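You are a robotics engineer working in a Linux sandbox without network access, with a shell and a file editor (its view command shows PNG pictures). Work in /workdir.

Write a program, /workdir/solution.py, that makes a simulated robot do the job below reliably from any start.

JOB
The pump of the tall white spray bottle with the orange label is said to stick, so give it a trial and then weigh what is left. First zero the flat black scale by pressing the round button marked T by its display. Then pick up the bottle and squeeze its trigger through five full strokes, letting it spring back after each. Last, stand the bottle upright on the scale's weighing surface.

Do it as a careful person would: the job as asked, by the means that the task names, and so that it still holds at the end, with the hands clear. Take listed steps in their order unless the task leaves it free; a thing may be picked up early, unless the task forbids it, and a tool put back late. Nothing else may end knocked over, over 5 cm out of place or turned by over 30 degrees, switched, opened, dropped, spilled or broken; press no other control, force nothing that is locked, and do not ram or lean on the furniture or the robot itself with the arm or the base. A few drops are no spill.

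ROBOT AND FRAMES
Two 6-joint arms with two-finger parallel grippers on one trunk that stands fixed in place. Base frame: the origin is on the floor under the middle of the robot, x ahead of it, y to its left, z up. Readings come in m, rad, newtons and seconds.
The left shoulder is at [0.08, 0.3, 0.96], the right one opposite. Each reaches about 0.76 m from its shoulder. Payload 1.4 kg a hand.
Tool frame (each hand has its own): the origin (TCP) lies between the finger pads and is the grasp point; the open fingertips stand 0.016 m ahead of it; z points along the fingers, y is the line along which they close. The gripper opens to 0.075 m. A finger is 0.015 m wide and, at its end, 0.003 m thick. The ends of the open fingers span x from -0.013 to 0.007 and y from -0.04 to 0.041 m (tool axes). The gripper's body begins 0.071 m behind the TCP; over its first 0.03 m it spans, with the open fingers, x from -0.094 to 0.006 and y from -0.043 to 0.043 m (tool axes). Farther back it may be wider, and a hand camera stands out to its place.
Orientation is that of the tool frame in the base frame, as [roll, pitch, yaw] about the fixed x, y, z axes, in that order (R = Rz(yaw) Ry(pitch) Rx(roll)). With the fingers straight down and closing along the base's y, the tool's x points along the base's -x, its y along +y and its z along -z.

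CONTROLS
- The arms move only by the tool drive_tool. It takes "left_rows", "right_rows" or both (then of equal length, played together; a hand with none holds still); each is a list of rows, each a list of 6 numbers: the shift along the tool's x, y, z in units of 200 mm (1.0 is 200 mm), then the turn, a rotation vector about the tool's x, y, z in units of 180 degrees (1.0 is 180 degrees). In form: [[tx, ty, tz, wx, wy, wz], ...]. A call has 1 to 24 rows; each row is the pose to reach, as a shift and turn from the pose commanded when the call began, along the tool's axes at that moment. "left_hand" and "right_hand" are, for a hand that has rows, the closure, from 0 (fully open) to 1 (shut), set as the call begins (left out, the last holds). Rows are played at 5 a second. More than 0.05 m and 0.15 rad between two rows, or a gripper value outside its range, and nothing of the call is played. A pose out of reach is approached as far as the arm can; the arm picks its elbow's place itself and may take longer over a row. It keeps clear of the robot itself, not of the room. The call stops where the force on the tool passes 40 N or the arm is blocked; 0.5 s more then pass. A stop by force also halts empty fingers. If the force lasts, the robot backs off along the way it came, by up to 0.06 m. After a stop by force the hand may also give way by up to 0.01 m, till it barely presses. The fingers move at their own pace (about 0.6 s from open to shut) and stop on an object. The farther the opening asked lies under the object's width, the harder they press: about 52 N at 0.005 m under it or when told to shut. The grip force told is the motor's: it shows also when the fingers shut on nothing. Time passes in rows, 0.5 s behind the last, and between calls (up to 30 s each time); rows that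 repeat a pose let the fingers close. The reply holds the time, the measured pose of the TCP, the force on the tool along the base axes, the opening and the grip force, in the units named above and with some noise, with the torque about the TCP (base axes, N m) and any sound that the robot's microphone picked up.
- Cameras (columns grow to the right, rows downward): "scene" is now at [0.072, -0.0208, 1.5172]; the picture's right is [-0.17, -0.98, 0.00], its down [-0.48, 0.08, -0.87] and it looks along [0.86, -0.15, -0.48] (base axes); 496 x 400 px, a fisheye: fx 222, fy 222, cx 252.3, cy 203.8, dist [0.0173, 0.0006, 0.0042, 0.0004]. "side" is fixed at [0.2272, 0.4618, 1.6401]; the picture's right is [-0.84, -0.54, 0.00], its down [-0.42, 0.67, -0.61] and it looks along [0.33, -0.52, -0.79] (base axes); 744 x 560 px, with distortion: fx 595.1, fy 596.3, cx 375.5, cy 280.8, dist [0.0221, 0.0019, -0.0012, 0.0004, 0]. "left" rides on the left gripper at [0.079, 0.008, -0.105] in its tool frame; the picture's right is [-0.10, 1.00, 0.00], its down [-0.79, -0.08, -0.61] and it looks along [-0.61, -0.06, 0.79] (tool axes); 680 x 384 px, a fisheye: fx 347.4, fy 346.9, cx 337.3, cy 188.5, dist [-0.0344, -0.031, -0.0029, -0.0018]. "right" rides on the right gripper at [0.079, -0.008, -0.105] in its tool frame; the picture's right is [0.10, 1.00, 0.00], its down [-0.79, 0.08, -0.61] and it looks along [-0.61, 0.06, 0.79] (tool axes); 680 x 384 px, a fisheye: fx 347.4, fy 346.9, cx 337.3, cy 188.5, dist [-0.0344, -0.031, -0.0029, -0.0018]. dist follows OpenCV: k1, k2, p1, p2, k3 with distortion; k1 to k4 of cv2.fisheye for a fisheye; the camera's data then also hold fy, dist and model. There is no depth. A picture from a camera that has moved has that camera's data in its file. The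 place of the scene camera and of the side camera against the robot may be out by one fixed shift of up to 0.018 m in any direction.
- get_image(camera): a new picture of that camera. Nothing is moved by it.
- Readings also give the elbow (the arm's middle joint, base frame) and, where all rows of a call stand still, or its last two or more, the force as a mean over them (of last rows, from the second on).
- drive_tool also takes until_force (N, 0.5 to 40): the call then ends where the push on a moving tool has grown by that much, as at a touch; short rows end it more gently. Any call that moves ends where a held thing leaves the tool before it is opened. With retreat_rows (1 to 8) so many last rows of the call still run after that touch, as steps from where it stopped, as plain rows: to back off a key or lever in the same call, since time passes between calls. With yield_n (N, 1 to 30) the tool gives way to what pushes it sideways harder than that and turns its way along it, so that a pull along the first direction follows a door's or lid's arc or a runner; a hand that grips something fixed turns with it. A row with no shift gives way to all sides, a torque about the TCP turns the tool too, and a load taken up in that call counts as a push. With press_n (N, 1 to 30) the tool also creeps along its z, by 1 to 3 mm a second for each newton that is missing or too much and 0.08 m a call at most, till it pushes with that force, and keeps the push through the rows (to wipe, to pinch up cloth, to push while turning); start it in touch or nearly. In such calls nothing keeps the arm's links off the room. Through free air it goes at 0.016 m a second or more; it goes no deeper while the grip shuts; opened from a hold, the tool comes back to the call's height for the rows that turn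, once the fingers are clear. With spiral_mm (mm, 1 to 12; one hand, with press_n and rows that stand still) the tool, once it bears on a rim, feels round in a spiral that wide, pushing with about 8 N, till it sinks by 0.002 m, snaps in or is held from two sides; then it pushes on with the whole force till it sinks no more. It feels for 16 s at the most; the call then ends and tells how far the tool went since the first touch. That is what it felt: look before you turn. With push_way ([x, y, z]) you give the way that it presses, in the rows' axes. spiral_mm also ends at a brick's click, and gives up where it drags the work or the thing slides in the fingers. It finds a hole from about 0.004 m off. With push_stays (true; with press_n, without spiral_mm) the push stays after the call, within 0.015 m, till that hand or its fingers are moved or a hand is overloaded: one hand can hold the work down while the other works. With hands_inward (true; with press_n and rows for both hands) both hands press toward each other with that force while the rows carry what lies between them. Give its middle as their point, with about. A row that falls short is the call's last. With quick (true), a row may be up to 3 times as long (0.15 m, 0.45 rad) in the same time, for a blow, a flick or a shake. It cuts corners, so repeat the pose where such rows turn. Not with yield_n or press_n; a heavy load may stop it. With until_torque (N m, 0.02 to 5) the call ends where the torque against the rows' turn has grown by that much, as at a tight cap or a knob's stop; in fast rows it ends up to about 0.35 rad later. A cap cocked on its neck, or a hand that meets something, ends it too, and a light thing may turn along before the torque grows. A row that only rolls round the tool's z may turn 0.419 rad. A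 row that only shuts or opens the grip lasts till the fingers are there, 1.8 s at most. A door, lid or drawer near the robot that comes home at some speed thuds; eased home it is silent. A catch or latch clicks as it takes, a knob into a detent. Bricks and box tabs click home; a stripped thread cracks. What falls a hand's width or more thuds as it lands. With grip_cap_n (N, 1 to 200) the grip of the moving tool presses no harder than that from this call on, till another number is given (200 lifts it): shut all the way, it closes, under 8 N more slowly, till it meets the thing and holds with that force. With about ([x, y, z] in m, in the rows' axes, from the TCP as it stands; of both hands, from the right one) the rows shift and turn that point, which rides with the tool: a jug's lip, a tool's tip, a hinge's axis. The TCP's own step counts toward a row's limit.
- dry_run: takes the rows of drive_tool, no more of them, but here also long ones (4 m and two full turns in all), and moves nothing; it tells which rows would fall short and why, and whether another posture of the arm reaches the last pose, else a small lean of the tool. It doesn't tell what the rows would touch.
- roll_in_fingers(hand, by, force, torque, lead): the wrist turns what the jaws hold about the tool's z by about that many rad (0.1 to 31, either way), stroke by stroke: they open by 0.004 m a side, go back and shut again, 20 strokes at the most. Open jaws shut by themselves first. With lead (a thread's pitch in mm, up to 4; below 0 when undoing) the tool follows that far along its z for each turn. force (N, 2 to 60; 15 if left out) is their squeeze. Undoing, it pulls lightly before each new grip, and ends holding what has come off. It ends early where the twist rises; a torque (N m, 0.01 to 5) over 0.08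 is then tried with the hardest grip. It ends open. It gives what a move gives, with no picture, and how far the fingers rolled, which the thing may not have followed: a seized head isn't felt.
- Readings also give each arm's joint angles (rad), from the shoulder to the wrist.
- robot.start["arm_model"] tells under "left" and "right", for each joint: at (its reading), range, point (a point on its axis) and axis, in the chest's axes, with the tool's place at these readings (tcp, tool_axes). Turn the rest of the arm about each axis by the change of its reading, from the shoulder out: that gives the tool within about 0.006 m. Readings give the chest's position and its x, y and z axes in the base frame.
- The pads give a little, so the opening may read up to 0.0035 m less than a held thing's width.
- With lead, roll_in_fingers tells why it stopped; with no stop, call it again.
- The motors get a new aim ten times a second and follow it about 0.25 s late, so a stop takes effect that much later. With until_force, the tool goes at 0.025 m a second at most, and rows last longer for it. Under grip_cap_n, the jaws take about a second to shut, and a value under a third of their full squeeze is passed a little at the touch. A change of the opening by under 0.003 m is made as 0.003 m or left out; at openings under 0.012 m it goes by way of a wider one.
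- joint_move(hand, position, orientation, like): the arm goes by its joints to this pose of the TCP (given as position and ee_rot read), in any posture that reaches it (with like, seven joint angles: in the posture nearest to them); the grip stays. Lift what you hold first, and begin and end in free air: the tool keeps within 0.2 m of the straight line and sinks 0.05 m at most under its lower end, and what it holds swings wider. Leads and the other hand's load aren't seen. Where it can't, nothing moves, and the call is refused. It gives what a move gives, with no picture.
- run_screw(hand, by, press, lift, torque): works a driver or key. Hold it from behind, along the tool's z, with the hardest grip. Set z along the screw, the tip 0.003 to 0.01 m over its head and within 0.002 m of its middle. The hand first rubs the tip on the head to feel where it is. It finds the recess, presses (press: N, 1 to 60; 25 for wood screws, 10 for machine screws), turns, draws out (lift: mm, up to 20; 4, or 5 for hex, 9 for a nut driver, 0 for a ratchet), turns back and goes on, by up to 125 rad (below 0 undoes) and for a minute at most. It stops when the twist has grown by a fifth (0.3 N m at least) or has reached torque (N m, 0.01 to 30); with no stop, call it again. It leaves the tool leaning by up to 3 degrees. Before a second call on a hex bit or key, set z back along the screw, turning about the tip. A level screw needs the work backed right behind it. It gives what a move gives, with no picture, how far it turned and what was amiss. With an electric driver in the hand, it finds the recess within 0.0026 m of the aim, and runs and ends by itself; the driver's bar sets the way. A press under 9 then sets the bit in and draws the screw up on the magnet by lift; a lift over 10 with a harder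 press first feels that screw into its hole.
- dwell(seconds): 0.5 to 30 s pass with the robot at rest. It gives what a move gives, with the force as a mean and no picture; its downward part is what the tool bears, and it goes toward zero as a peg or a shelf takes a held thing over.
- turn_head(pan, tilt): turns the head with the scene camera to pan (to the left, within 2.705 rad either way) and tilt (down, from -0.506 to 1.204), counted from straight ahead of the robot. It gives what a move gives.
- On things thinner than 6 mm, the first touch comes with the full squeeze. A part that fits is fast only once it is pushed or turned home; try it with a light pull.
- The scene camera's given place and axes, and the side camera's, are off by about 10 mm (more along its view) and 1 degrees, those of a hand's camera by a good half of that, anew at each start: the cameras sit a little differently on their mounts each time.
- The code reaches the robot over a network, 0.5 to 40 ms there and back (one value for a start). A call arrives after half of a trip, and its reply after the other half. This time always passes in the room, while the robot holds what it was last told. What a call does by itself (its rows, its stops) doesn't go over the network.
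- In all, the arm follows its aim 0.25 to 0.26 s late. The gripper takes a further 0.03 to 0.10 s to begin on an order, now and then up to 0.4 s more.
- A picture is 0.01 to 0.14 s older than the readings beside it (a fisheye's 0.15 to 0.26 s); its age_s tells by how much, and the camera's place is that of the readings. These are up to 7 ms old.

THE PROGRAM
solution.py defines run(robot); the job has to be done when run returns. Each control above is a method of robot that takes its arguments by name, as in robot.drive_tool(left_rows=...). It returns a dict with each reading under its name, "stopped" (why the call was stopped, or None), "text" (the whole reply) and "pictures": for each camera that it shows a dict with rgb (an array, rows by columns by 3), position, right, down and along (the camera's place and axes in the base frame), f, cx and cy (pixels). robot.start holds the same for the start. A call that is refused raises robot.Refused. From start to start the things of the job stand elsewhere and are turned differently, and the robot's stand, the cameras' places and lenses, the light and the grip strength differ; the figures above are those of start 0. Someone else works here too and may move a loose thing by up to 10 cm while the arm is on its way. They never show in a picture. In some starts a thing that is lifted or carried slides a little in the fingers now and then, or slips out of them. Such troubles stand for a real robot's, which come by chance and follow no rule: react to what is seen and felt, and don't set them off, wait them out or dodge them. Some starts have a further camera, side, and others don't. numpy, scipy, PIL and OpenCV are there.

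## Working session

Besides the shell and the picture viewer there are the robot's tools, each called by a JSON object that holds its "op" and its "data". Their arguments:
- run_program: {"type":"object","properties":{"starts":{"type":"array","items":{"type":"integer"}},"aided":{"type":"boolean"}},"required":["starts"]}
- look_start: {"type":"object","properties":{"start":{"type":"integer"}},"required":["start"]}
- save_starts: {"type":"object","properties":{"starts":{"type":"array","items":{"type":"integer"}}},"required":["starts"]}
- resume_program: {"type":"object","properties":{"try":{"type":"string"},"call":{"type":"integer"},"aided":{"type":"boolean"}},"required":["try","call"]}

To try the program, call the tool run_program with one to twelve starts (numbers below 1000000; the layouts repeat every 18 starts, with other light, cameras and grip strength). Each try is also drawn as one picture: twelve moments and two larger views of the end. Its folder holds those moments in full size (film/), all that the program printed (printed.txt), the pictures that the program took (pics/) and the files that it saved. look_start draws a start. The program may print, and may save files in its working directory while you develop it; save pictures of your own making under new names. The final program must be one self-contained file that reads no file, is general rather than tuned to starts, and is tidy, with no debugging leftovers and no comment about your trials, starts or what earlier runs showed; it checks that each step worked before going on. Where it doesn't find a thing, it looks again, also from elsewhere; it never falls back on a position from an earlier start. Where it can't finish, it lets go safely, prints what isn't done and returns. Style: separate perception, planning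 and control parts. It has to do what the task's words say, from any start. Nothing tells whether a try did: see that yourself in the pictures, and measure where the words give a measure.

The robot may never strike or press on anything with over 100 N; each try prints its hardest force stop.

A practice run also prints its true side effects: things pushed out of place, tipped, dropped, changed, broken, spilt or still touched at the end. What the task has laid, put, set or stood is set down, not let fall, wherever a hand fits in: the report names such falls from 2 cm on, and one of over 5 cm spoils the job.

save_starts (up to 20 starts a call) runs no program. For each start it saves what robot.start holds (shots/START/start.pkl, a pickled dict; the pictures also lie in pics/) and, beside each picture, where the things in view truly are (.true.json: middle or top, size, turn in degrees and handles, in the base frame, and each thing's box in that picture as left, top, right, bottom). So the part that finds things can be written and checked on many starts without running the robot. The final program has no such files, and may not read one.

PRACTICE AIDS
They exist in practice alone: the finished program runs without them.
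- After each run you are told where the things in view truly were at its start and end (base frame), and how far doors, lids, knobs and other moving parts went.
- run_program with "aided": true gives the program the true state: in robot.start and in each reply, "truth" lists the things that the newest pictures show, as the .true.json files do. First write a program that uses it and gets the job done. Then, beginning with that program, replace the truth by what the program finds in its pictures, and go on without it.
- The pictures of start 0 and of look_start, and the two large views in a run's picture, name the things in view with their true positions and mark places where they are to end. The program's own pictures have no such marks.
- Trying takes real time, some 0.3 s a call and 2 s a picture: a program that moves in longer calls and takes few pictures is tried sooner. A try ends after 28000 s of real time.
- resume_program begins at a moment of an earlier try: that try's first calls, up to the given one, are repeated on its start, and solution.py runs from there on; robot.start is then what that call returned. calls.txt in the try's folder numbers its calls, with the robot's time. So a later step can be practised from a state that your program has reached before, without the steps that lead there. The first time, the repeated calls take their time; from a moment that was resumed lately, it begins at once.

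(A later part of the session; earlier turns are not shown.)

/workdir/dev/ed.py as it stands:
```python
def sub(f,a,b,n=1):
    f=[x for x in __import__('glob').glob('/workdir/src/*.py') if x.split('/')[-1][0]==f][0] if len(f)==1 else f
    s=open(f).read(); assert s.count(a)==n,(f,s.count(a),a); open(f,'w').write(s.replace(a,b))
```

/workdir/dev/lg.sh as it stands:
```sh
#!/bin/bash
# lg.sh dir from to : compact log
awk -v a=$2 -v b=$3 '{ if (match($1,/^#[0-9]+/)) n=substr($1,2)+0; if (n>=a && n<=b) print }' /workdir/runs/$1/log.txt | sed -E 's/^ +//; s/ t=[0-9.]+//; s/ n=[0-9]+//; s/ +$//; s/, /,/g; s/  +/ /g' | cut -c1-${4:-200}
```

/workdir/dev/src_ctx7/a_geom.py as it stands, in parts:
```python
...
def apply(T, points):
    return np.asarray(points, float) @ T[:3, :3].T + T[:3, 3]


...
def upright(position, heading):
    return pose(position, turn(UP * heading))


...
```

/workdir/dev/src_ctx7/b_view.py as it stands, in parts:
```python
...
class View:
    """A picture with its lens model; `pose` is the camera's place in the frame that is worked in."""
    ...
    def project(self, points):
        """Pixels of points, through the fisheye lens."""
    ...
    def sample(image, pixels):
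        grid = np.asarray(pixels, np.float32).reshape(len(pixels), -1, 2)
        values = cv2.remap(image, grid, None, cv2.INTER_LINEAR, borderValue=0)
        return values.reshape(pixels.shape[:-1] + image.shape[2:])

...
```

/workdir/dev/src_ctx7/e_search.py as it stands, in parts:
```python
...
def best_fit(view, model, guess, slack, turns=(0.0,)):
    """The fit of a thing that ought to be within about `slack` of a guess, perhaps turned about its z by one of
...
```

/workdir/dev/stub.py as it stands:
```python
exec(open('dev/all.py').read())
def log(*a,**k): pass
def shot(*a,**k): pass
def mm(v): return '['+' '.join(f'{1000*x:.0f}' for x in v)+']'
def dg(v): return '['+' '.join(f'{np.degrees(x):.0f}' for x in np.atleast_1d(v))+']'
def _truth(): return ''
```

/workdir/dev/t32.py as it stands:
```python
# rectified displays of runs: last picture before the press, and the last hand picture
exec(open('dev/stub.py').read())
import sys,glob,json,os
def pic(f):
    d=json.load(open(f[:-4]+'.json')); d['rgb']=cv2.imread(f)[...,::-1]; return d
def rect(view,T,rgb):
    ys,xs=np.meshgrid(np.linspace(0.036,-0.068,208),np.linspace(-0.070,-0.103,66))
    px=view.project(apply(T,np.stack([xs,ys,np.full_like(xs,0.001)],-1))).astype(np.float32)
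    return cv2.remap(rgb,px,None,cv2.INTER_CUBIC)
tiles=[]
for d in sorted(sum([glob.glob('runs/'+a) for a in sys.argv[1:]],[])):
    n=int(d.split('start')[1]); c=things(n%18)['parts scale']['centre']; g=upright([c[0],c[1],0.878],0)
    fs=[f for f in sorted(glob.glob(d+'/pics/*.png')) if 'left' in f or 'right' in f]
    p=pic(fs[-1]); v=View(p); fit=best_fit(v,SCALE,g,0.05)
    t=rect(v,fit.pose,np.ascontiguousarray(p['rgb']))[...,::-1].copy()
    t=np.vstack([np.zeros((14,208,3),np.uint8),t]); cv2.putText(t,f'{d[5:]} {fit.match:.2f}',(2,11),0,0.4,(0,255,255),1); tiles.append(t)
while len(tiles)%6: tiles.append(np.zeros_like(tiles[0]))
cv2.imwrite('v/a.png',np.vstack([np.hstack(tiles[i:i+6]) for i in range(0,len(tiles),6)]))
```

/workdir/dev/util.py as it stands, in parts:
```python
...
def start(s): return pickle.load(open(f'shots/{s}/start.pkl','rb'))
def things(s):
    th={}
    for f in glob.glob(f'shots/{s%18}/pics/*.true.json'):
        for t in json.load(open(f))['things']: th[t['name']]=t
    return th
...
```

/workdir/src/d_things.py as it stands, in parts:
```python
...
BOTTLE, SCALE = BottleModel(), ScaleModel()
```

{"op": "run_program", "data": {"starts": [622,407,614,504]}}

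```text
start 622: the program ran to its end; ended at 41 s after 28 calls; force stops 0; side effects: none; picture: runs/032_start622/film.png
truly, at the start (base frame, m): parts scale tare button middle [0.579, -0.005, 0.879], slid to -0.0 (shut 0.0, open 0.002); spray bottle middle [0.644, -0.172, 0.995], turned -151.0 degrees; spray bottle trigger middle [0.676, -0.154, 1.085], turned to -0.0 degrees (shut 0.0, open 20.0); parts scale pan top [0.683, 0.05, 0.878], turned -90.0 degrees; big nut middle [0.6, 0.43, 0.864], turned -50.0 degrees; long bolt middle [0.641, 0.481, 0.865], turned 20.0 degrees; big nut middle [0.692, 0.455, 0.864], turned -70.0 degrees; big nut middle [0.71, 0.435, 0.864], turned -90.0 degrees; vice screw bar middle [0.46, 0.65, 0.906], turned to 0.0 degrees (shut 0.0, open 200.0); parts scale middle [0.665, 0.05, 0.869], turned -90.0 degrees; long bolt middle [0.697, 0.518, 0.865], turned -138.0 degrees; vice jaw middle [0.535, 0.65, 0.93], slid to 0.0 (shut 0.0, open 0.08); long bolt middle [0.748, 0.468, 0.865], turned -98.0 degrees; left workbench drawer middle [0.779, 0.319, 0.735], slid to 0.0 (shut 0.0, open 0.544); wire brush middle [0.806, 0.22, 0.88], turned -88.0 degrees; right workbench drawer middle [0.779, -0.419, 0.735], slid to 0.0 (shut 0.0, open 0.544)
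truly, at the end (base frame, m): parts scale tare button middle [0.579, -0.005, 0.879], slid to -0.0 (shut 0.0, open 0.002); spray bottle middle [0.644, -0.172, 0.995], turned -151.0 degrees; spray bottle trigger middle [0.676, -0.154, 1.085], turned to -0.0 degrees (shut 0.0, open 20.0); parts scale pan top [0.683, 0.05, 0.878], turned -90.0 degrees; parts scale middle [0.665, 0.05, 0.869], turned -90.0 degrees; big nut middle [0.6, 0.43, 0.864], turned -50.0 degrees; wire brush middle [0.806, 0.22, 0.88], turned -88.0 degrees; hammer middle [0.848, -0.14, 0.876], turned -93.0 degrees; vice screw bar middle [0.46, 0.65, 0.906], turned to 0.0 degrees (shut 0.0, open 200.0); bracket bolt middle [0.907, 0.102, 0.882], turned to 0.0 degrees (shut 0.0, open 200.0); long bolt middle [0.641, 0.481, 0.865], turned 20.0 degrees; clamp bracket middle [0.915, 0.1, 0.885], turned -107.0 degrees; vice jaw middle [0.535, 0.65, 0.93], slid to 0.0 (shut 0.0, open 0.08); big nut middle [0.692, 0.455, 0.864], turned -70.0 degrees; pine batten middle [0.955, -0.13, 0.882], turned -95.0 degrees; big nut middle [0.71, 0.435, 0.864], turned -90.0 degrees
truly, parts that move: parts scale tare button slides from 0 (shut) to 2 (open) mm: -0 at the start, -0 to 2 on the way, -0 at the end; spray bottle trigger turns from 0 (shut) to 20 (open) degrees: -0 at the start, -0 to -0 on the way, -0 at the end; vice screw bar turns from 0 (shut) to 200 (open) degrees: 0 at the start, 0 to 0 on the way, 0 at the end; vice jaw slides from 0 (shut) to 80 (open) mm: 0 at the start, 0 to 0 on the way, 0 at the end; left workbench drawer slides from 0 (shut) to 544 (open) mm: 0 at the start, 0 to 0 on the way, 0 at the end; right workbench drawer slides from 0 (shut) to 544 (open) mm: 0 at the start, 0 to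 0 on the way, 0 at the end; bracket bolt turns from 0 (shut) to 200 (open) degrees: 0 at the start, 0 to 0 on the way, 0 at the end; started screw turns from 0 (shut) to 1656 (open) degrees: 0 at the start, 0 to 0 on the way, 0 at the end
calls 28 t=41 cpu=11

start 407: the program ran to its end; ended at 35 s after 23 calls; force stops 0; side effects: none; picture: runs/032_start407/film.png
truly, at the start (base frame, m): parts scale tare button middle [0.529, 0.045, 0.879], slid to -0.0 (shut 0.0, open 0.002); spray bottle middle [0.556, -0.068, 0.995], turned 10.0 degrees; spray bottle trigger middle [0.519, -0.075, 1.085], turned to -0.0 degrees (shut 0.0, open 20.0); parts scale pan top [0.633, 0.1, 0.878], turned -90.0 degrees; big nut middle [0.55, 0.48, 0.864], turned -50.0 degrees; parts scale middle [0.615, 0.1, 0.869], turned -90.0 degrees; long bolt middle [0.591, 0.531, 0.865], turned 20.0 degrees; big nut middle [0.642, 0.505, 0.864], turned -70.0 degrees; big nut middle [0.66, 0.485, 0.864], turned -90.0 degrees; wire brush middle [0.756, 0.27, 0.88], turned -88.0 degrees; right workbench drawer middle [0.729, -0.369, 0.735], slid to 0.0 (shut 0.0, open 0.544); left workbench drawer middle [0.729, 0.369, 0.735], slid to 0.0 (shut 0.0, open 0.544); long bolt middle [0.647, 0.568, 0.865], turned -138.0 degrees; long bolt middle [0.698, 0.518, 0.865], turned -98.0 degrees; cross screwdriver middle [0.775, -0.38, 0.875], turned 98.0 degrees; hammer middle [0.798, -0.09, 0.876], turned -93.0 degrees
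truly, at the end (base frame, m): parts scale tare button middle [0.529, 0.045, 0.879], slid to -0.0 (shut 0.0, open 0.002); spray bottle middle [0.556, -0.068, 0.995], turned 10.0 degrees; spray bottle trigger middle [0.519, -0.075, 1.085], turned to -0.0 degrees (shut 0.0, open 20.0); parts scale pan top [0.633, 0.1, 0.878], turned -90.0 degrees; parts scale middle [0.615, 0.1, 0.869], turned -90.0 degrees; wire brush middle [0.756, 0.27, 0.88], turned -88.0 degrees; bracket bolt middle [0.857, 0.152, 0.882], turned to 0.0 degrees (shut 0.0, open 200.0); clamp bracket middle [0.865, 0.15, 0.885], turned -107.0 degrees; hammer middle [0.798, -0.09, 0.876], turned -93.0 degrees; big nut middle [0.55, 0.48, 0.864], turned -50.0 degrees; left workbench drawer middle [0.729, 0.369, 0.735], slid to 0.0 (shut 0.0, open 0.544); pine batten middle [0.905, -0.08, 0.882], turned -95.0 degrees
truly, parts that move: parts scale tare button slides from 0 (shut) to 2 (open) mm: -0 at the start, -0 to 2 on the way, -0 at the end; spray bottle trigger turns from 0 (shut) to 20 (open) degrees: -0 at the start, -0 to -0 on the way, -0 at the end; right workbench drawer slides from 0 (shut) to 544 (open) mm: 0 at the start, 0 to 0 on the way, 0 at the end; left workbench drawer slides from 0 (shut) to 544 (open) mm: 0 at the start, 0 to 0 on the way, 0 at the end; vice jaw slides from 0 (shut) to 80 (open) mm: 0 at the start, 0 to 0 on the way, 0 at the end; vice screw bar turns from 0 (shut) to 200 (open) degrees: 0 at the start, 0 to 0 on the way, 0 at the end; bracket bolt turns from 0 (shut) to 200 (open) degrees: 0 at the start, 0 to 0 on the way, 0 at the end; started nail slides from 0 (shut) to 24 (open) mm: 0 at the start, 0 to 0 on the way, 0 at the end
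calls 23 t=35 cpu=9

start 614: the program ran to its end; ended at 39 s after 25 calls; force stops 0; side effects: none; picture: runs/032_start614/film.png
truly, at the start (base frame, m): parts scale tare button middle [0.529, 0.045, 0.879], slid to -0.0 (shut 0.0, open 0.002); spray bottle middle [0.611, -0.135, 0.995], turned -24.0 degrees; spray bottle trigger middle [0.577, -0.12, 1.085], turned to -0.0 degrees (shut 0.0, open 20.0); parts scale pan top [0.633, 0.1, 0.878], turned -90.0 degrees; big nut middle [0.55, 0.48, 0.864], turned -50.0 degrees; long bolt middle [0.591, 0.531, 0.865], turned 20.0 degrees; parts scale middle [0.615, 0.1, 0.869], turned -90.0 degrees; big nut middle [0.642, 0.505, 0.864], turned -70.0 degrees; big nut middle [0.66, 0.485, 0.864], turned -90.0 degrees; wire brush middle [0.756, 0.27, 0.88], turned -88.0 degrees; long bolt middle [0.647, 0.568, 0.865], turned -138.0 degrees; right workbench drawer middle [0.729, -0.369, 0.735], slid to 0.0 (shut 0.0, open 0.544); long bolt middle [0.698, 0.518, 0.865], turned -98.0 degrees; left workbench drawer middle [0.729, 0.369, 0.735], slid to 0.0 (shut 0.0, open 0.544); cross screwdriver middle [0.775, -0.38, 0.875], turned 98.0 degrees; hammer middle [0.798, -0.09, 0.876], turned -93.0 degrees
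truly, at the end (base frame, m): parts scale tare button middle [0.529, 0.045, 0.879], slid to -0.0 (shut 0.0, open 0.002); spray bottle middle [0.611, -0.135, 0.995], turned -24.0 degrees; spray bottle trigger middle [0.577, -0.12, 1.085], turned to -0.0 degrees (shut 0.0, open 20.0); parts scale pan top [0.633, 0.1, 0.878], turned -90.0 degrees; parts scale middle [0.615, 0.1, 0.869], turned -90.0 degrees; wire brush middle [0.756, 0.27, 0.88], turned -88.0 degrees; bracket bolt middle [0.857, 0.152, 0.882], turned to 0.0 degrees (shut 0.0, open 200.0); hammer middle [0.798, -0.09, 0.876], turned -93.0 degrees; clamp bracket middle [0.865, 0.15, 0.885], turned -107.0 degrees; big nut middle [0.55, 0.48, 0.864], turned -50.0 degrees; pine batten middle [0.905, -0.08, 0.882], turned -95.0 degrees
truly, parts that move: parts scale tare button slides from 0 (shut) to 2 (open) mm: -0 at the start, -0 to 2 on the way, -0 at the end; spray bottle trigger turns from 0 (shut) to 20 (open) degrees: -0 at the start, -0 to -0 on the way, -0 at the end; right workbench drawer slides from 0 (shut) to 544 (open) mm: 0 at the start, 0 to 0 on the way, 0 at the end; left workbench drawer slides from 0 (shut) to 544 (open) mm: 0 at the start, 0 to 0 on the way, 0 at the end; vice screw bar turns from 0 (shut) to 200 (open) degrees: 0 at the start, 0 to 0 on the way, 0 at the end; started screw turns from 0 (shut) to 1656 (open) degrees: 0 at the start, 0 to 0 on the way, 0 at the end; bracket bolt turns from 0 (shut) to 200 (open) degrees: 0 at the start, 0 to 0 on the way, 0 at the end
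calls 25 t=39 cpu=9

start 504: the program ran to its end; ended at 41 s after 26 calls; force stops 0; side effects: none; picture: runs/032_start504/film.png
truly, at the start (base frame, m): parts scale tare button middle [0.579, 0.045, 0.879], slid to -0.0 (shut 0.0, open 0.002); spray bottle middle [0.587, -0.079, 0.995], turned 82.0 degrees; spray bottle trigger middle [0.582, -0.116, 1.085], turned to -0.0 degrees (shut 0.0, open 20.0); parts scale pan top [0.683, 0.1, 0.878], turned -90.0 degrees; big nut middle [0.6, 0.48, 0.864], turned -50.0 degrees; long bolt middle [0.641, 0.531, 0.865], turned 20.0 degrees; parts scale middle [0.665, 0.1, 0.869], turned -90.0 degrees; big nut middle [0.692, 0.505, 0.864], turned -70.0 degrees; big nut middle [0.71, 0.485, 0.864], turned -90.0 degrees; vice screw bar middle [0.46, 0.7, 0.906], turned to 0.0 degrees (shut 0.0, open 200.0); long bolt middle [0.697, 0.568, 0.865], turned -138.0 degrees; right workbench drawer middle [0.779, -0.369, 0.735], slid to 0.0 (shut 0.0, open 0.544); wire brush middle [0.806, 0.27, 0.88], turned -88.0 degrees; long bolt middle [0.748, 0.518, 0.865], turned -98.0 degrees; left workbench drawer middle [0.779, 0.369, 0.735], slid to 0.0 (shut 0.0, open 0.544); vice jaw middle [0.535, 0.7, 0.93], slid to 0.0 (shut 0.0, open 0.08)
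truly, at the end (base frame, m): parts scale tare button middle [0.579, 0.045, 0.879], slid to -0.0 (shut 0.0, open 0.002); spray bottle middle [0.587, -0.079, 0.995], turned 82.0 degrees; spray bottle trigger middle [0.582, -0.116, 1.085], turned to -0.0 degrees (shut 0.0, open 20.0); parts scale pan top [0.683, 0.1, 0.878], turned -90.0 degrees; parts scale middle [0.665, 0.1, 0.869], turned -90.0 degrees; wire brush middle [0.806, 0.27, 0.88], turned -88.0 degrees; bracket bolt middle [0.907, 0.152, 0.882], turned to 0.0 degrees (shut 0.0, open 200.0); clamp bracket middle [0.915, 0.15, 0.885], turned -107.0 degrees; hammer middle [0.848, -0.09, 0.876], turned -93.0 degrees; big nut middle [0.6, 0.48, 0.864], turned -50.0 degrees; left workbench drawer middle [0.779, 0.369, 0.735], slid to 0.0 (shut 0.0, open 0.544); big nut middle [0.71, 0.485, 0.864], turned -90.0 degrees; pine batten middle [0.955, -0.08, 0.882], turned -95.0 degrees
truly, parts that move: parts scale tare button slides from 0 (shut) to 2 (open) mm: -0 at the start, -0 to 2 on the way, -0 at the end; spray bottle trigger turns from 0 (shut) to 20 (open) degrees: -0 at the start, -0 to -0 on the way, -0 at the end; vice screw bar turns from 0 (shut) to 200 (open) degrees: 0 at the start, 0 to 0 on the way, 0 at the end; right workbench drawer slides from 0 (shut) to 544 (open) mm: 0 at the start, 0 to 0 on the way, 0 at the end; left workbench drawer slides from 0 (shut) to 544 (open) mm: 0 at the start, 0 to 0 on the way, 0 at the end; vice jaw slides from 0 (shut) to 80 (open) mm: 0 at the start, 0 to 0 on the way, 0 at the end; started nail slides from 0 (shut) to 24 (open) mm: 0 at the start, 0 to 0 on the way, 0 at the end; bracket bolt turns from 0 (shut) to 200 (open) degrees: 0 at the start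, 0 to 0 on the way, 0 at the end
calls 26 t=41 cpu=10
```

```bash
cd /workdir && for s in 622 407 614 504; do echo == $s; dev/lg.sh 032_start$s 8 40 130 | grep -vE 'scene|bottle|offset'; done; rm -f v/a.png; python3 - <<'P'
import cv2,glob,numpy as np
rows=[]
for s in (622,407,614,504):
    fs=sorted(glob.glob(f'/workdir/runs/032_start{s}/pics/*t.png'))[-3:]
    r=[]
    for f in fs:
        im=cv2.imread(f)[::-1,::-1]; im=im[150:330,215:475] if f!=fs[-1] else im[204:384,170:430] if s==622 else im[204:384,260:520]
        im=(255*(im/255.)**0.6).astype(np.uint8)
        r.append(cv2.resize(im,None,fx=1.7,fy=1.7,interpolation=cv2.INTER_CUBIC))
    rows.append(np.hstack(r))
cv2.imwrite('/workdir/v/a.png',np.vstack(rows))
P
```

```text
== 622
#8 press right[30 43]
#9 r p=[335 -298 1057] e=[5 2 7][-0 -1 1] Fz=3 o=75.0 g0/0
#10 r p=[542 -39 954] e=[-3 -5 2][0 -0 -1] Fz=-0 o=0.0 g0/41
#11 SEE scale m=0.67 s=756 [584 8 891] up[-3 -1] h[2]
#11 mark 1.0706434
#12 r p=[573 1 934] e=[-2 -2 -1][-0 1 -0] Fz=-1 o=0.0 g0/41
#13 r p=[575 3 935] e=[-0 0 0][0 -0 0] Fz=0 o=0.0 g0/41
#14 SEE scale m=0.65 s=921 [584 7 891] up[-3 -1] h[2]
#14 mark 1.1249294
#15 r p=[578 6 921] e=[3 4 5][0 -1 0] Fz=2 o=0.0 g0/41
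#16 r p=[574 3 910] e=[-2 1 -6][-0 0 0] Fz=1 o=0.0 g0/41
#17 r p=[574 1 912] e=[-1 -1 -4][-0 1 0] Fz=-1 o=0.0 g0/41
#18 r p=[576 1 915] e=[0 -1 -1][-0 0 -0] Fz=-0 o=0.0 g0/41
#19 r p=[578 3 917] e=[2 1 9][0 -1 -0] Fz=1 o=0.0 g0/41
#20 r p=[578 2 910] e=[1 -0 2][0 -0 -0] Fz=1 o=0.0 g0/41
#21 r p=[576 3 908] e=[0 1 0][0 -0 0] Fz=2 o=0.0 g0/41
#22 SEE scale m=0.48 s=666 [582 4 891] up[-3 -1] h[2]
#22 TIP low seen[4 2 4] believed[1 1 4] m0.48
#23 r p=[574 3 904] e=[-2 1 1][-0 0 -0] Fz=3 o=0.0 g0/41 L-3.0 lag0.100 heard: click
#24 r p=[575 3 903] e=[-1 1 -1][0 0 -0] Fz=9 o=0.0 g0/41 L-7.0 lag0.214
#25 SEE scale m=0.47 s=660 [580 4 888] up[-3 -1] h[2]
#25 TIP down seen[4 2 1] believed[-1 1 -1] m0.47
#26 r p=[577 5 908] e=[1 3 4][1 -1 0] Fz=1 o=0.0 g0/40
#27 r p=[536 -21 969] e=[-1 0 -13][-1 1 -0] Fz=-0 o=0.0 g0/40
#28 SEE scale m=0.69 s=838 [586 6 892] up[-3 -1] h[2]
#28 TIP after seen[-45 3 66] believed[-43 1 68] m0.69
== 407
#8 press left[-60 50]
#9 r p=[335 -300 1057] e=[5 -0 7][-0 -1 1] Fz=2 o=75.0 g0/0
#10 l p=[490 100 944] e=[1 3 2][-0 -1 1] Fz=-2 o=0.0 g44/0
#11 SEE scale m=0.71 s=976 [535 33 889] up[-4 0] h[0]
#11 mark 0.95649004
#12 l p=[527 38 932] e=[-2 -0 -1][-0 0 -1] Fz=-0 o=0.0 g45/0
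#13 SEE scale m=0.72 s=830 [532 30 887] up[-4 1] h[1]
#13 mark 1.154583
#14 l p=[529 34 918] e=[2 -1 4][0 -0 -0] Fz=1 o=0.0 g44/0
#15 l p=[528 35 913] e=[0 -0 -1][0 -0 -0] Fz=2 o=0.0 g45/0
#16 l p=[529 34 907] e=[1 -1 1][-0 -0 0] Fz=1 o=0.0 g45/0
#17 SEE scale m=0.63 s=1156 [530 31 888] up[-3 1] h[0]
#17 TIP low seen[4 1 4] believed[1 0 5] m0.63
#18 l p=[529 35 904] e=[1 -0 3][-0 -0 0] Fz=5 o=0.0 g44/0 L-3.0 lag0.087 heard: click
#19 l p=[528 35 902] e=[-0 -0 1][-0 -0 0] Fz=10 o=0.0 g44/0 L-7.0 lag0.176
#20 SEE scale m=0.64 s=1211 [529 32 886] up[-3 1] h[0]
#20 TIP down seen[4 2 2] believed[0 -0 1] m0.64
#21 l p=[529 33 906] e=[0 -2 4][-0 -0 -0] Fz=5 o=0.0 g45/0
#22 l p=[503 65 968] e=[-2 -3 -18][1 2 0] Fz=-2 o=0.0 g45/0
#23 SEE scale m=0.74 s=687 [537 34 890] up[-4 0] h[1]
#23 TIP after seen[-35 -9 65] believed[-36 -2 68] m0.74
== 614
#8 press left[-29 55]
#9 r p=[336 -300 1055] e=[6 1 5][-0 -1 0] Fz=2 o=75.1 g0/0
#10 l p=[463 105 929] e=[-1 4 -1][-0 0 0] Fz=-2 o=0.0 g36/0
#11 SEE scale m=0.79 s=973 [529 50 860] up[5 -0] h[1]
#11 mark 0.9620328
#12 l p=[530 52 908] e=[1 1 2][0 -1 -0] Fz=-1 o=0.0 g36/0
#13 l p=[530 51 906] e=[-0 -1 0][0 -0 -0] Fz=-1 o=0.0 g36/0
#14 SEE scale m=0.82 s=1480 [531 50 867] up[5 -0] h[1]
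#14 mark 1.1062946
#15 l p=[531 50 900] e=[1 -2 5][-0 -0 0] Fz=3 o=0.0 g36/0
#16 l p=[526 53 889] e=[-3 0 -6][0 1 0] Fz=-2 o=0.0 g36/0
#17 l p=[530 52 895] e=[0 -1 -0][-0 0 -0] Fz=-1 o=0.0 g36/0
#18 l p=[530 52 888] e=[1 -0 1][-0 -0 -0] Fz=2 o=0.0 g36/0
#19 SEE scale m=0.78 s=1534 [534 53 868] up[5 -0] h[1]
#19 TIP low seen[-0 -3 5] believed[1 -0 5] m0.78
#20 l p=[529 53 884] e=[0 0 1][0 0 -0] Fz=5 o=0.0 g36/0 L-3.0 lag0.063 heard: click
#21 l p=[528 53 883] e=[-1 0 1][0 -0 -0] Fz=8 o=0.0 g36/0 L-7.0 lag0.137
#22 SEE scale m=0.77 s=1514 [533 53 866] up[6 -0] h[1]
#22 TIP down seen[-1 -3 1] believed[-1 -0 1] m0.77
#23 l p=[529 52 886] e=[0 -0 3][0 -0 -0] Fz=0 o=0.0 g36/0
#24 l p=[503 68 961] e=[-1 -1 -14][1 1 0] Fz=-4 o=0.0 g36/0
#25 SEE scale m=0.82 s=994 [527 53 865] up[5 -0] h[1]
#25 TIP after seen[-32 -3 77] believed[-37 -3 75] m0.82
== 504
#8 press left[-56 40]
#9 r p=[335 -298 1057] e=[5 2 7][-0 -1 1] Fz=3 o=75.0 g0/0
#10 l p=[544 114 943] e=[-1 3 5][-0 -1 0] Fz=-1 o=0.0 g34/0
#11 SEE scale m=0.61 s=771 [581 42 869] up[4 1] h[0]
#11 mark 0.8395786
#12 l p=[580 48 914] e=[0 -1 1][-0 -0 -1] Fz=-0 o=0.0 g33/0
#13 SEE scale m=0.55 s=1016 [581 44 872] up[4 1] h[-0]
#13 mark 0.780653
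#14 l p=[579 49 903] e=[1 -2 5][-0 -0 -0] Fz=2 o=0.0 g33/0
#15 l p=[577 51 895] e=[-1 -0 -3][0 0 0] Fz=1 o=0.0 g34/0
#16 l p=[577 52 895] e=[-1 0 -3][0 0 0] Fz=-1 o=0.0 g34/0
#17 l p=[578 52 896] e=[-0 0 -1][0 0 0] Fz=1 o=0.0 g34/0
#18 l p=[580 51 896] e=[2 -0 7][-0 -0 0] Fz=2 o=0.0 g34/0
#19 l p=[578 52 889] e=[1 0 -1][-0 -0 0] Fz=2 o=0.0 g34/0
#20 SEE scale m=0.36 s=651 [599 33 859] up[9 0] h[3]
#20 TIP low seen[-21 -9 14] believed[0 1 3] m0.36
#21 l p=[578 51 886] e=[1 -0 0][-0 -0 -0] Fz=4 o=0.0 g34/0 L-3.0 lag0.091 heard: click
#22 l p=[578 50 884] e=[1 -1 -2][0 -0 -0] Fz=7 o=0.0 g34/0 L-7.0 lag0.183
#23 SEE scale m=0.36 s=810 [566 56 866] up[8 1] h[-4]
#23 TIP down seen[18 6 7] believed[1 0 -2] m0.36
#24 l p=[580 49 888] e=[3 -2 2][-1 -1 -0] Fz=1 o=0.0 g34/0
#25 l p=[553 89 946] e=[-2 -1 -20][1 2 0] Fz=-3 o=0.0 g35/0
#26 SEE scale m=0.72 s=1001 [580 46 871] up[4 1] h[1]
#26 TIP after seen[-46 -4 60] believed[-47 -4 58] m0.72
```

View /workdir/v/a.png

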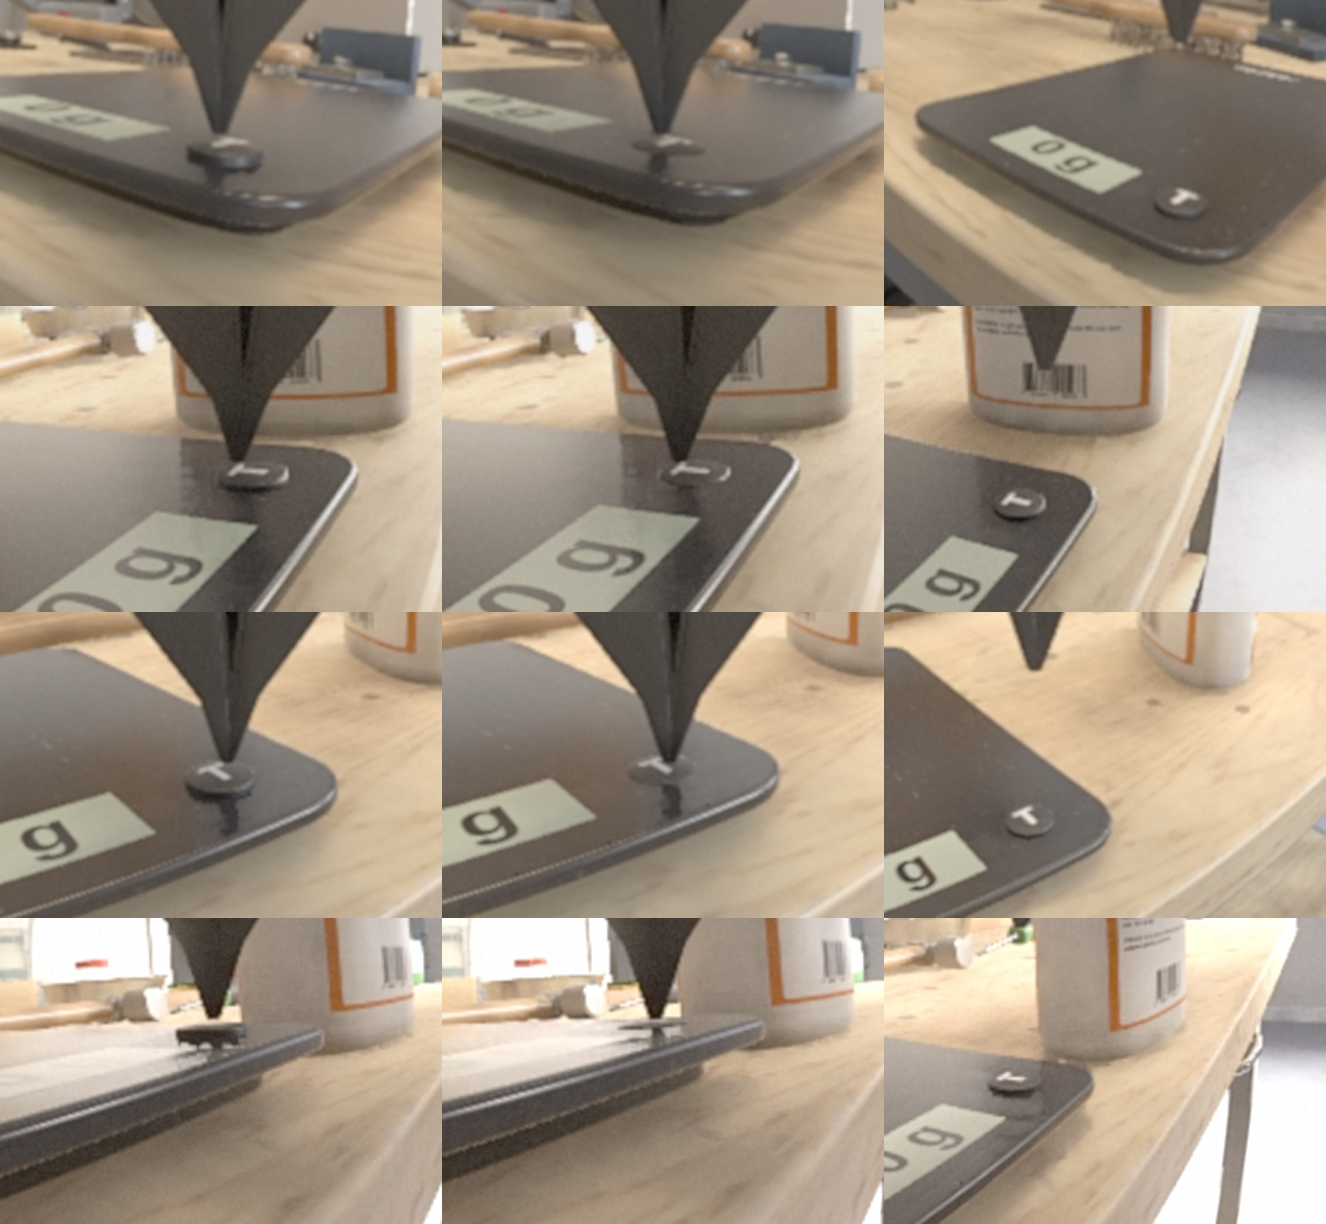

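```bash
cd /workdir && cat > solution.py <<'P'
def run(robot):
    print(robot.start["text"][:420])
    robot.get_image(camera="right")
P
```

```text
(no output)
```

{"op": "resume_program", "data": {"try": "031_start622", "call": 21}}

```text
start 622: the program ran to its end; ended at 41 s after 1 calls; force stops 0; side effects: scale is still touched; scale tare is still touched; picture: runs/033_start622/film.png
truly, at the start (base frame, m): parts scale tare button middle [0.579, -0.005, 0.879], slid to -0.0 (shut 0.0, open 0.002); spray bottle middle [0.644, -0.172, 0.995], turned -151.0 degrees; spray bottle trigger middle [0.676, -0.154, 1.085], turned to -0.0 degrees (shut 0.0, open 20.0); parts scale pan top [0.683, 0.05, 0.878], turned -90.0 degrees; big nut middle [0.6, 0.43, 0.864], turned -50.0 degrees; long bolt middle [0.641, 0.481, 0.865], turned 20.0 degrees; big nut middle [0.692, 0.455, 0.864], turned -70.0 degrees; big nut middle [0.71, 0.435, 0.864], turned -90.0 degrees; vice screw bar middle [0.46, 0.65, 0.906], turned to 0.0 degrees (shut 0.0, open 200.0); parts scale middle [0.665, 0.05, 0.869], turned -90.0 degrees; long bolt middle [0.697, 0.518, 0.865], turned -138.0 degrees; vice jaw middle [0.535, 0.65, 0.93], slid to 0.0 (shut 0.0, open 0.08); long bolt middle [0.748, 0.468, 0.865], turned -98.0 degrees; left workbench drawer middle [0.779, 0.319, 0.735], slid to 0.0 (shut 0.0, open 0.544); wire brush middle [0.806, 0.22, 0.88], turned -88.0 degrees; right workbench drawer middle [0.779, -0.419, 0.735], slid to 0.0 (shut 0.0, open 0.544)
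truly, at the end (base frame, m): parts scale tare button middle [0.579, -0.005, 0.878], slid to 0.0014 (shut 0.0, open 0.002); spray bottle middle [0.644, -0.172, 0.995], turned -151.0 degrees; spray bottle trigger middle [0.676, -0.154, 1.085], turned to -0.0 degrees (shut 0.0, open 20.0); parts scale pan top [0.683, 0.05, 0.878], turned -90.0 degrees; parts scale middle [0.665, 0.05, 0.869], turned -90.0 degrees; wire brush middle [0.806, 0.22, 0.88], turned -88.0 degrees; bracket bolt middle [0.907, 0.102, 0.882], turned to 0.0 degrees (shut 0.0, open 200.0); hammer middle [0.848, -0.14, 0.876], turned -93.0 degrees; big nut middle [0.6, 0.43, 0.864], turned -50.0 degrees; clamp bracket middle [0.915, 0.1, 0.885], turned -107.0 degrees; pine batten middle [0.955, -0.13, 0.882], turned -95.0 degrees; vice screw bar middle [0.46, 0.65, 0.906], turned to 0.0 degrees (shut 0.0, open 200.0); long bolt middle [0.641, 0.481, 0.865], turned 20.0 degrees; left workbench drawer middle [0.779, 0.319, 0.735], slid to 0.0 (shut 0.0, open 0.544); started screw middle [0.95, -0.19, 0.902], turned to 0.0 degrees (shut 0.0, open 1656.0); vice jaw middle [0.535, 0.65, 0.93], slid to 0.0 (shut 0.0, open 0.08)
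truly, parts that move: parts scale tare button slides from 0 (shut) to 2 (open) mm: -0 at the start, -0 to 1.4 on the way, 1.4 at the end; spray bottle trigger turns from 0 (shut) to 20 (open) degrees: -0 at the start, -0 to -0 on the way, -0 at the end; vice screw bar turns from 0 (shut) to 200 (open) degrees: 0 at the start, 0 to 0 on the way, 0 at the end; vice jaw slides from 0 (shut) to 80 (open) mm: 0 at the start, 0 to 0 on the way, 0 at the end; left workbench drawer slides from 0 (shut) to 544 (open) mm: 0 at the start, 0 to 0 on the way, 0 at the end; right workbench drawer slides from 0 (shut) to 544 (open) mm: 0 at the start, 0 to 0 on the way, 0 at the end; bracket bolt turns from 0 (shut) to 200 (open) degrees: 0 at the start, 0 to 0 on the way, 0 at the end; started screw turns from 0 (shut) to 1656 (open) degrees: 0 at the start, 0 to 0 on the way, 0 at the end
t: 40.7
left_position: [0.3286, 0.2997, 1.0477]
left_ee_rot: [-3.138, 0.949, 3.14]
left_ft_force: [0.9, 0.7, 0.2]
left_wrist_torque: [0.05, 0.07, -0.07]
left_opening: 0.075
left_grip_force: 0.0
left_joint angles: [-0.003, -0.682, 0.0, 2.26, 0.614, 1.564, -0.002]
left_elbow: [-0.0859, 0.2999, 1.165]
right_position: [0.5756, 0.0049, 0.9031]
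right_ee_rot: [-3.12, 0.894, -2.559]
right_ft_force: [4.6, 2.0, 6.5]
right_wris
```

```bash
cd /workdir && cp dev/final_v1.py solution.py; d=$(ls -d runs/* | tail -1); ls $d/pics | tail -5; rm -f v/a.png; python3 - "$d" <<'P'
import cv2,glob,sys,numpy as np
f=sorted(glob.glob(sys.argv[1]+'/pics/*right.png'))[-1]
im=cv2.imread(f)[::-1,::-1][150:330,215:475]; im=(255*(im/255.)**0.6).astype(np.uint8)
cv2.imwrite('v/a.png',cv2.resize(im,None,fx=3,fy=3,interpolation=cv2.INTER_CUBIC))
P
```

```text
028_right.json
028_right.png
```

View /workdir/v/a.png

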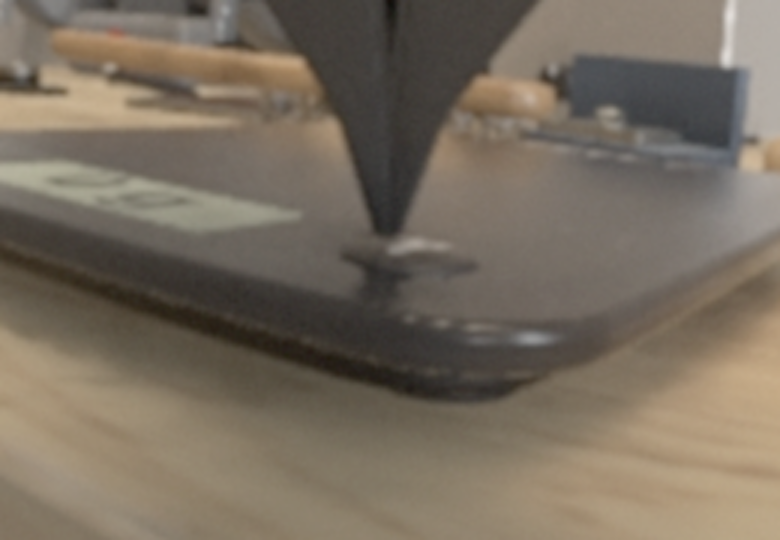

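```bash
cd /workdir && cat > /tmp/e3.py <<'P'
exec(open('dev/ed.py').read())
s=open('src/e_search.py').read().rstrip('\n')
s+='''


def reads_zero(view, scale):
    """Whether the writing on the scale's display is as short as "0 g": without a minus sign or a second digit."""
    spots = SCALE.DISPLAY.mean(0) + np.mgrid[-0.007:0.0071:0.001, -0.025:0.0251:0.0005, 0:1].T[0]
    light = view.sample(view.light, view.project(apply(scale, spots)))
    ink = np.ptp(light, axis=1)
    written = spots[ink > 0.45 * ink.max(), 0, 1]
    log('writing', f'{1000 * np.ptp(written):.1f} {ink.max():.2f}')  #DBG
    return ink.max() > 0.1 and np.ptp(written) < 0.031
'''
open('src/e_search.py','w').write(s)
P
python3 /tmp/e3.py; cat > dev/t34.py <<'P'
exec(open('dev/t32.py').read().split('tiles=[]')[0])
last=[]
def log(k,v=None): last[:]=[v]
import pickle
res=[]
for d in sorted(sum([glob.glob('runs/'+a) for a in sys.argv[1:]],[])):
    n=int(d.split('start')[1]); c=things(n%18)['parts scale']['centre']; g=upright([c[0],c[1],0.878],0)
    fs=[f for f in sorted(glob.glob(d+'/pics/*.png')) if ('left' in f or 'right' in f) and '/000' not in f]
    f=fs[-1] if '032' in d else next((f for f in fs[2:] if json.load(open(f[:-4]+'.json'))['position'][2]<1.0),None)
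    if f is None: continue
    p=pic(f); v=View(p); fit=best_fit(v,SCALE,g,0.04); ok=reads_zero(v,fit.pose)
    px=v.project(apply(fit.pose,SCALE.DISPLAY))
    res.append(f'{d[5:8]}_{n}:{"ok" if ok else "NO"} {last[0]} r{px[:,1].min():.0f}')
print(' | '.join(res))
for f in ('031_start622/pics/230_right.png','031_start622/pics/235_right.png','031_start622/pics/039_right.png','031_start622/pics/248_left.png'):
    v=View(pic('runs/'+f)); fit=best_fit(v,SCALE,upright([.665,.05,.878],0),0.04); print(f,reads_zero(v,fit.pose),last)
P
time python3 dev/t34.py '011*' '012*' '015*' '018*' '029*' '031*' '032*'
```

```text
011_109:ok 28.0 1.23 r23 | 011_110:ok 28.0 1.14 r-2 | 011_111:ok 28.0 1.27 r22 | 011_114:ok 28.5 1.01 r84 | 011_120:ok 28.0 1.54 r38 | 011_125:ok 28.0 1.34 r2 | 012_113:ok 27.5 1.17 r17 | 012_117:ok 27.5 1.24 r138 | 012_118:ok 28.5 0.54 r93 | 012_122:ok 11.0 4.64 r-61 | 015_306:ok 4.5 5.15 r-39 | 015_307:ok 28.0 1.45 r35 | 015_308:ok 28.0 0.95 r41 | 015_310:ok 28.0 1.32 r21 | 015_311:ok 28.0 1.09 r70 | 015_312:ok 28.0 1.24 r39 | 015_313:ok 29.5 0.68 r150 | 015_315:ok 28.0 1.69 r74 | 015_316:ok 28.0 1.34 r37 | 018_399:ok 28.0 1.40 r37 | 018_404:ok 28.5 1.39 r-2 | 018_407:ok 28.0 0.89 r51 | 018_408:ok 28.0 1.82 r35 | 018_409:ok 28.0 0.76 r35 | 018_410:ok 29.0 0.84 r76 | 018_411:ok 27.5 1.20 r78 | 018_412:ok 28.0 1.56 r42 | 018_413:ok 28.0 0.94 r65 | 029_504:ok 28.5 0.47 r32 | 029_505:ok 28.0 1.23 r-3 | 029_506:ok 27.5 1.47 r26 | 029_508:ok 28.0 1.26 r90 | 029_510:ok 29.5 0.81 r117 | 029_511:ok 28.0 1.33 r15 | 029_515:ok 28.0 1.06 r67 | 029_517:ok 1.0 4.94 r-14 | 029_518:ok 28.0 1.47 r19 | 029_520:ok 28.0 1.43 r74 | 031_612:ok 5.5 5.03 r-43 | 031_613:ok 28.0 1.50 r80 | 031_614:ok 27.5 1.20 r75 | 031_615:ok 28.0 1.20 r83 | 031_616:ok 28.0 1.23 r26 | 031_617:ok 28.0 1.11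 r42 | 031_618:ok 29.0 0.64 r102 | 031_619:ok 15.5 4.95 r-21 | 031_620:ok 28.0 1.52 r10 | 031_621:ok 28.5 1.24 r57 | 031_622:ok 30.0 0.55 r99 | 031_623:ok 28.0 0.94 r28 | 032_407:ok 7.5 4.96 r-42 | 032_504:ok 29.0 0.64 r8 | 032_614:ok 0.5 3.55 r-10 | 032_622:ok 29.0 0.66 r66
031_start622/pics/230_right.png False ['48.0 0.56']
031_start622/pics/235_right.png False ['48.0 0.55']
031_start622/pics/039_right.png False ['47.5 0.32']
031_start622/pics/248_left.png False ['48.5 0.77']
real	0m37.113s
user	1m8.935s
sys	0m1.655s
```

```bash
cd /workdir && cat > /tmp/e4.py <<'P'
exec(open('dev/ed.py').read())
sub('e','''    light = view.sample(view.light, view.project(apply(scale, spots)))
    ink = np.ptp(light, axis=1)
    written = spots[ink > 0.45 * ink.max(), 0, 1]
    log('writing', f'{1000 * np.ptp(written):.1f} {ink.max():.2f}')  #DBG
    return ink.max() > 0.1 and np.ptp(written) < 0.031
''','''    pixels = view.project(apply(scale, spots))
    ink = np.ptp(view.sample(view.light, pixels), axis=1)
    written = spots[ink >= 0.45 * ink.max(), 0, 1]
    log('writing', f'{1000 * np.ptp(written):.1f} {ink.max():.2f} {view.sample(view.free, pixels).min():.0f}', ink=np.round(ink[::3] / ink.max() * 9).astype(int))  #DBG
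    return view.sample(view.free, pixels).min() > 0.99 and 0.024 < np.ptp(written) < 0.033
''')
P
python3 /tmp/e4.py; cat > dev/t34.py <<'P'
exec(open('dev/t32.py').read().split('tiles=[]')[0])
last=[]
def log(k,v=None,ink=None): last[:]=[v,''.join(map(str,ink))]
res=[]
for d in sorted(sum([glob.glob('runs/'+a) for a in sys.argv[1:]],[])):
    n=int(d.split('start')[1]); c=things(n%18)['parts scale']['centre']; g=upright([c[0],c[1],0.878],0)
    fs=[f for f in sorted(glob.glob(d+'/pics/*right.png'))]
    f=fs[-1]
    p=pic(f); v=View(p); fit=best_fit(v,SCALE,g,0.04); ok=reads_zero(v,fit.pose)
    if fit.match>0.5: print(f'{d[5:8]}_{n}:{"ok" if ok else "NO"} {last[0]} {last[1]}')
P
time python3 dev/t34.py '015*' '018*' '029*' '031*' | paste - -
```

```text
015_306:ok 29.5 0.89 1 0000001477576863101268878984111100	015_307:ok 30.0 0.78 1 0000001477666753101357878975210000
015_308:ok 29.5 0.80 1 0000001477557752101367878974200000	015_311:ok 29.5 0.69 1 0000001477655753101367768985210000
015_312:ok 30.0 0.73 1 0000001477567763101369878974100000	015_315:NO 34.5 0.27 1 1212134566545545433333468987643322
015_316:ok 29.5 0.79 1 0000001488566873100279878984100000	018_399:ok 30.0 0.53 1 0000012467655654212369988986311100
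018_404:NO 2.5 4.81 0 0000000000000000000000000594000000	018_407:ok 29.5 0.66 1 0000012467655653111256779975210000
018_408:ok 30.5 0.57 1 1000002587556764111358757995210011	018_409:ok 29.5 0.66 1 0000001477556763101368868985210000
018_410:NO 7.0 5.00 0 9999930111111110000011111111000000	018_411:ok 30.0 0.58 1 0110001589556873101379867985101000
018_412:ok 30.0 0.66 1 0000012588756874111368977985210000	018_413:ok 31.0 0.40 1 0000012576446754211368877986410000
029_504:ok 30.0 0.71 1 0000002478556873101267778984100001	029_505:ok 30.5 0.57 1 0000012478557863111369868985210000
029_506:ok 30.0 0.75 1 0000001488666863100268869985100000	029_508:ok 30.0 0.67 1 0000001478545753101258858985200000
029_510:ok 29.0 0.93 1 0000001466455652101267779974100000	029_511:ok 30.5 0.55 1 0000002477556763111369877896311111
029_515:ok 29.5 0.66 1 0000002477556753111357768984200100	029_517:ok 29.0 0.94 1 0000001477546762101267768874100000
029_518:NO 14.0 5.04 0 0000000000000179999988861110000000	029_520:ok 30.0 0.75 1 0000001488776863111268777984101000
031_612:ok 29.5 0.69 1 0000001478665763101368868984200000	031_613:ok 30.0 0.53 1 0111112587557763111367768985210001
031_614:ok 29.5 0.62 1 0000001478656763101368868985200000	031_615:ok 30.0 0.54 1 0000012578767763101357668985201001
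031_616:ok 29.5 0.77 1 0001101477555763101268867874100001	031_617:ok 30.0 0.64 1 0000002577556763101368868984100000
031_618:ok 30.5 0.56 1 0000002478666763101368878986210000	031_619:ok 29.0 0.76 1 0000001477566863100268768984100000
031_620:ok 30.0 0.66 1 0000002476456763101357778985200000	031_621:ok 30.0 0.54 1 1100012587545764211367778975210000
031_622:NO 48.0 0.55 1 2686557852101489768973368985334554	031_623:ok 29.5 0.81 1 0000001478555763101268878974100000src/e_search.py:204: RuntimeWarning: invalid value encountered in divide
  log('writing', f'{1000 * np.ptp(written):.1f} {ink.max():.2f} {view.sample(view.free, pixels).min():.0f}', ink=np.round(ink[::3] / ink.max() * 9).astype(int))  #DBG
src/e_search.py:204: RuntimeWarning: invalid value encountered in cast
  log('writing', f'{1000 * np.ptp(written):.1f} {ink.max():.2f} {view.sample(view.free, pixels).min():.0f}', ink=np.round(ink[::3] / ink.max() * 9).astype(int))  #DBG

real	0m31.506s
user	0m55.333s
sys	0m0.250s
```

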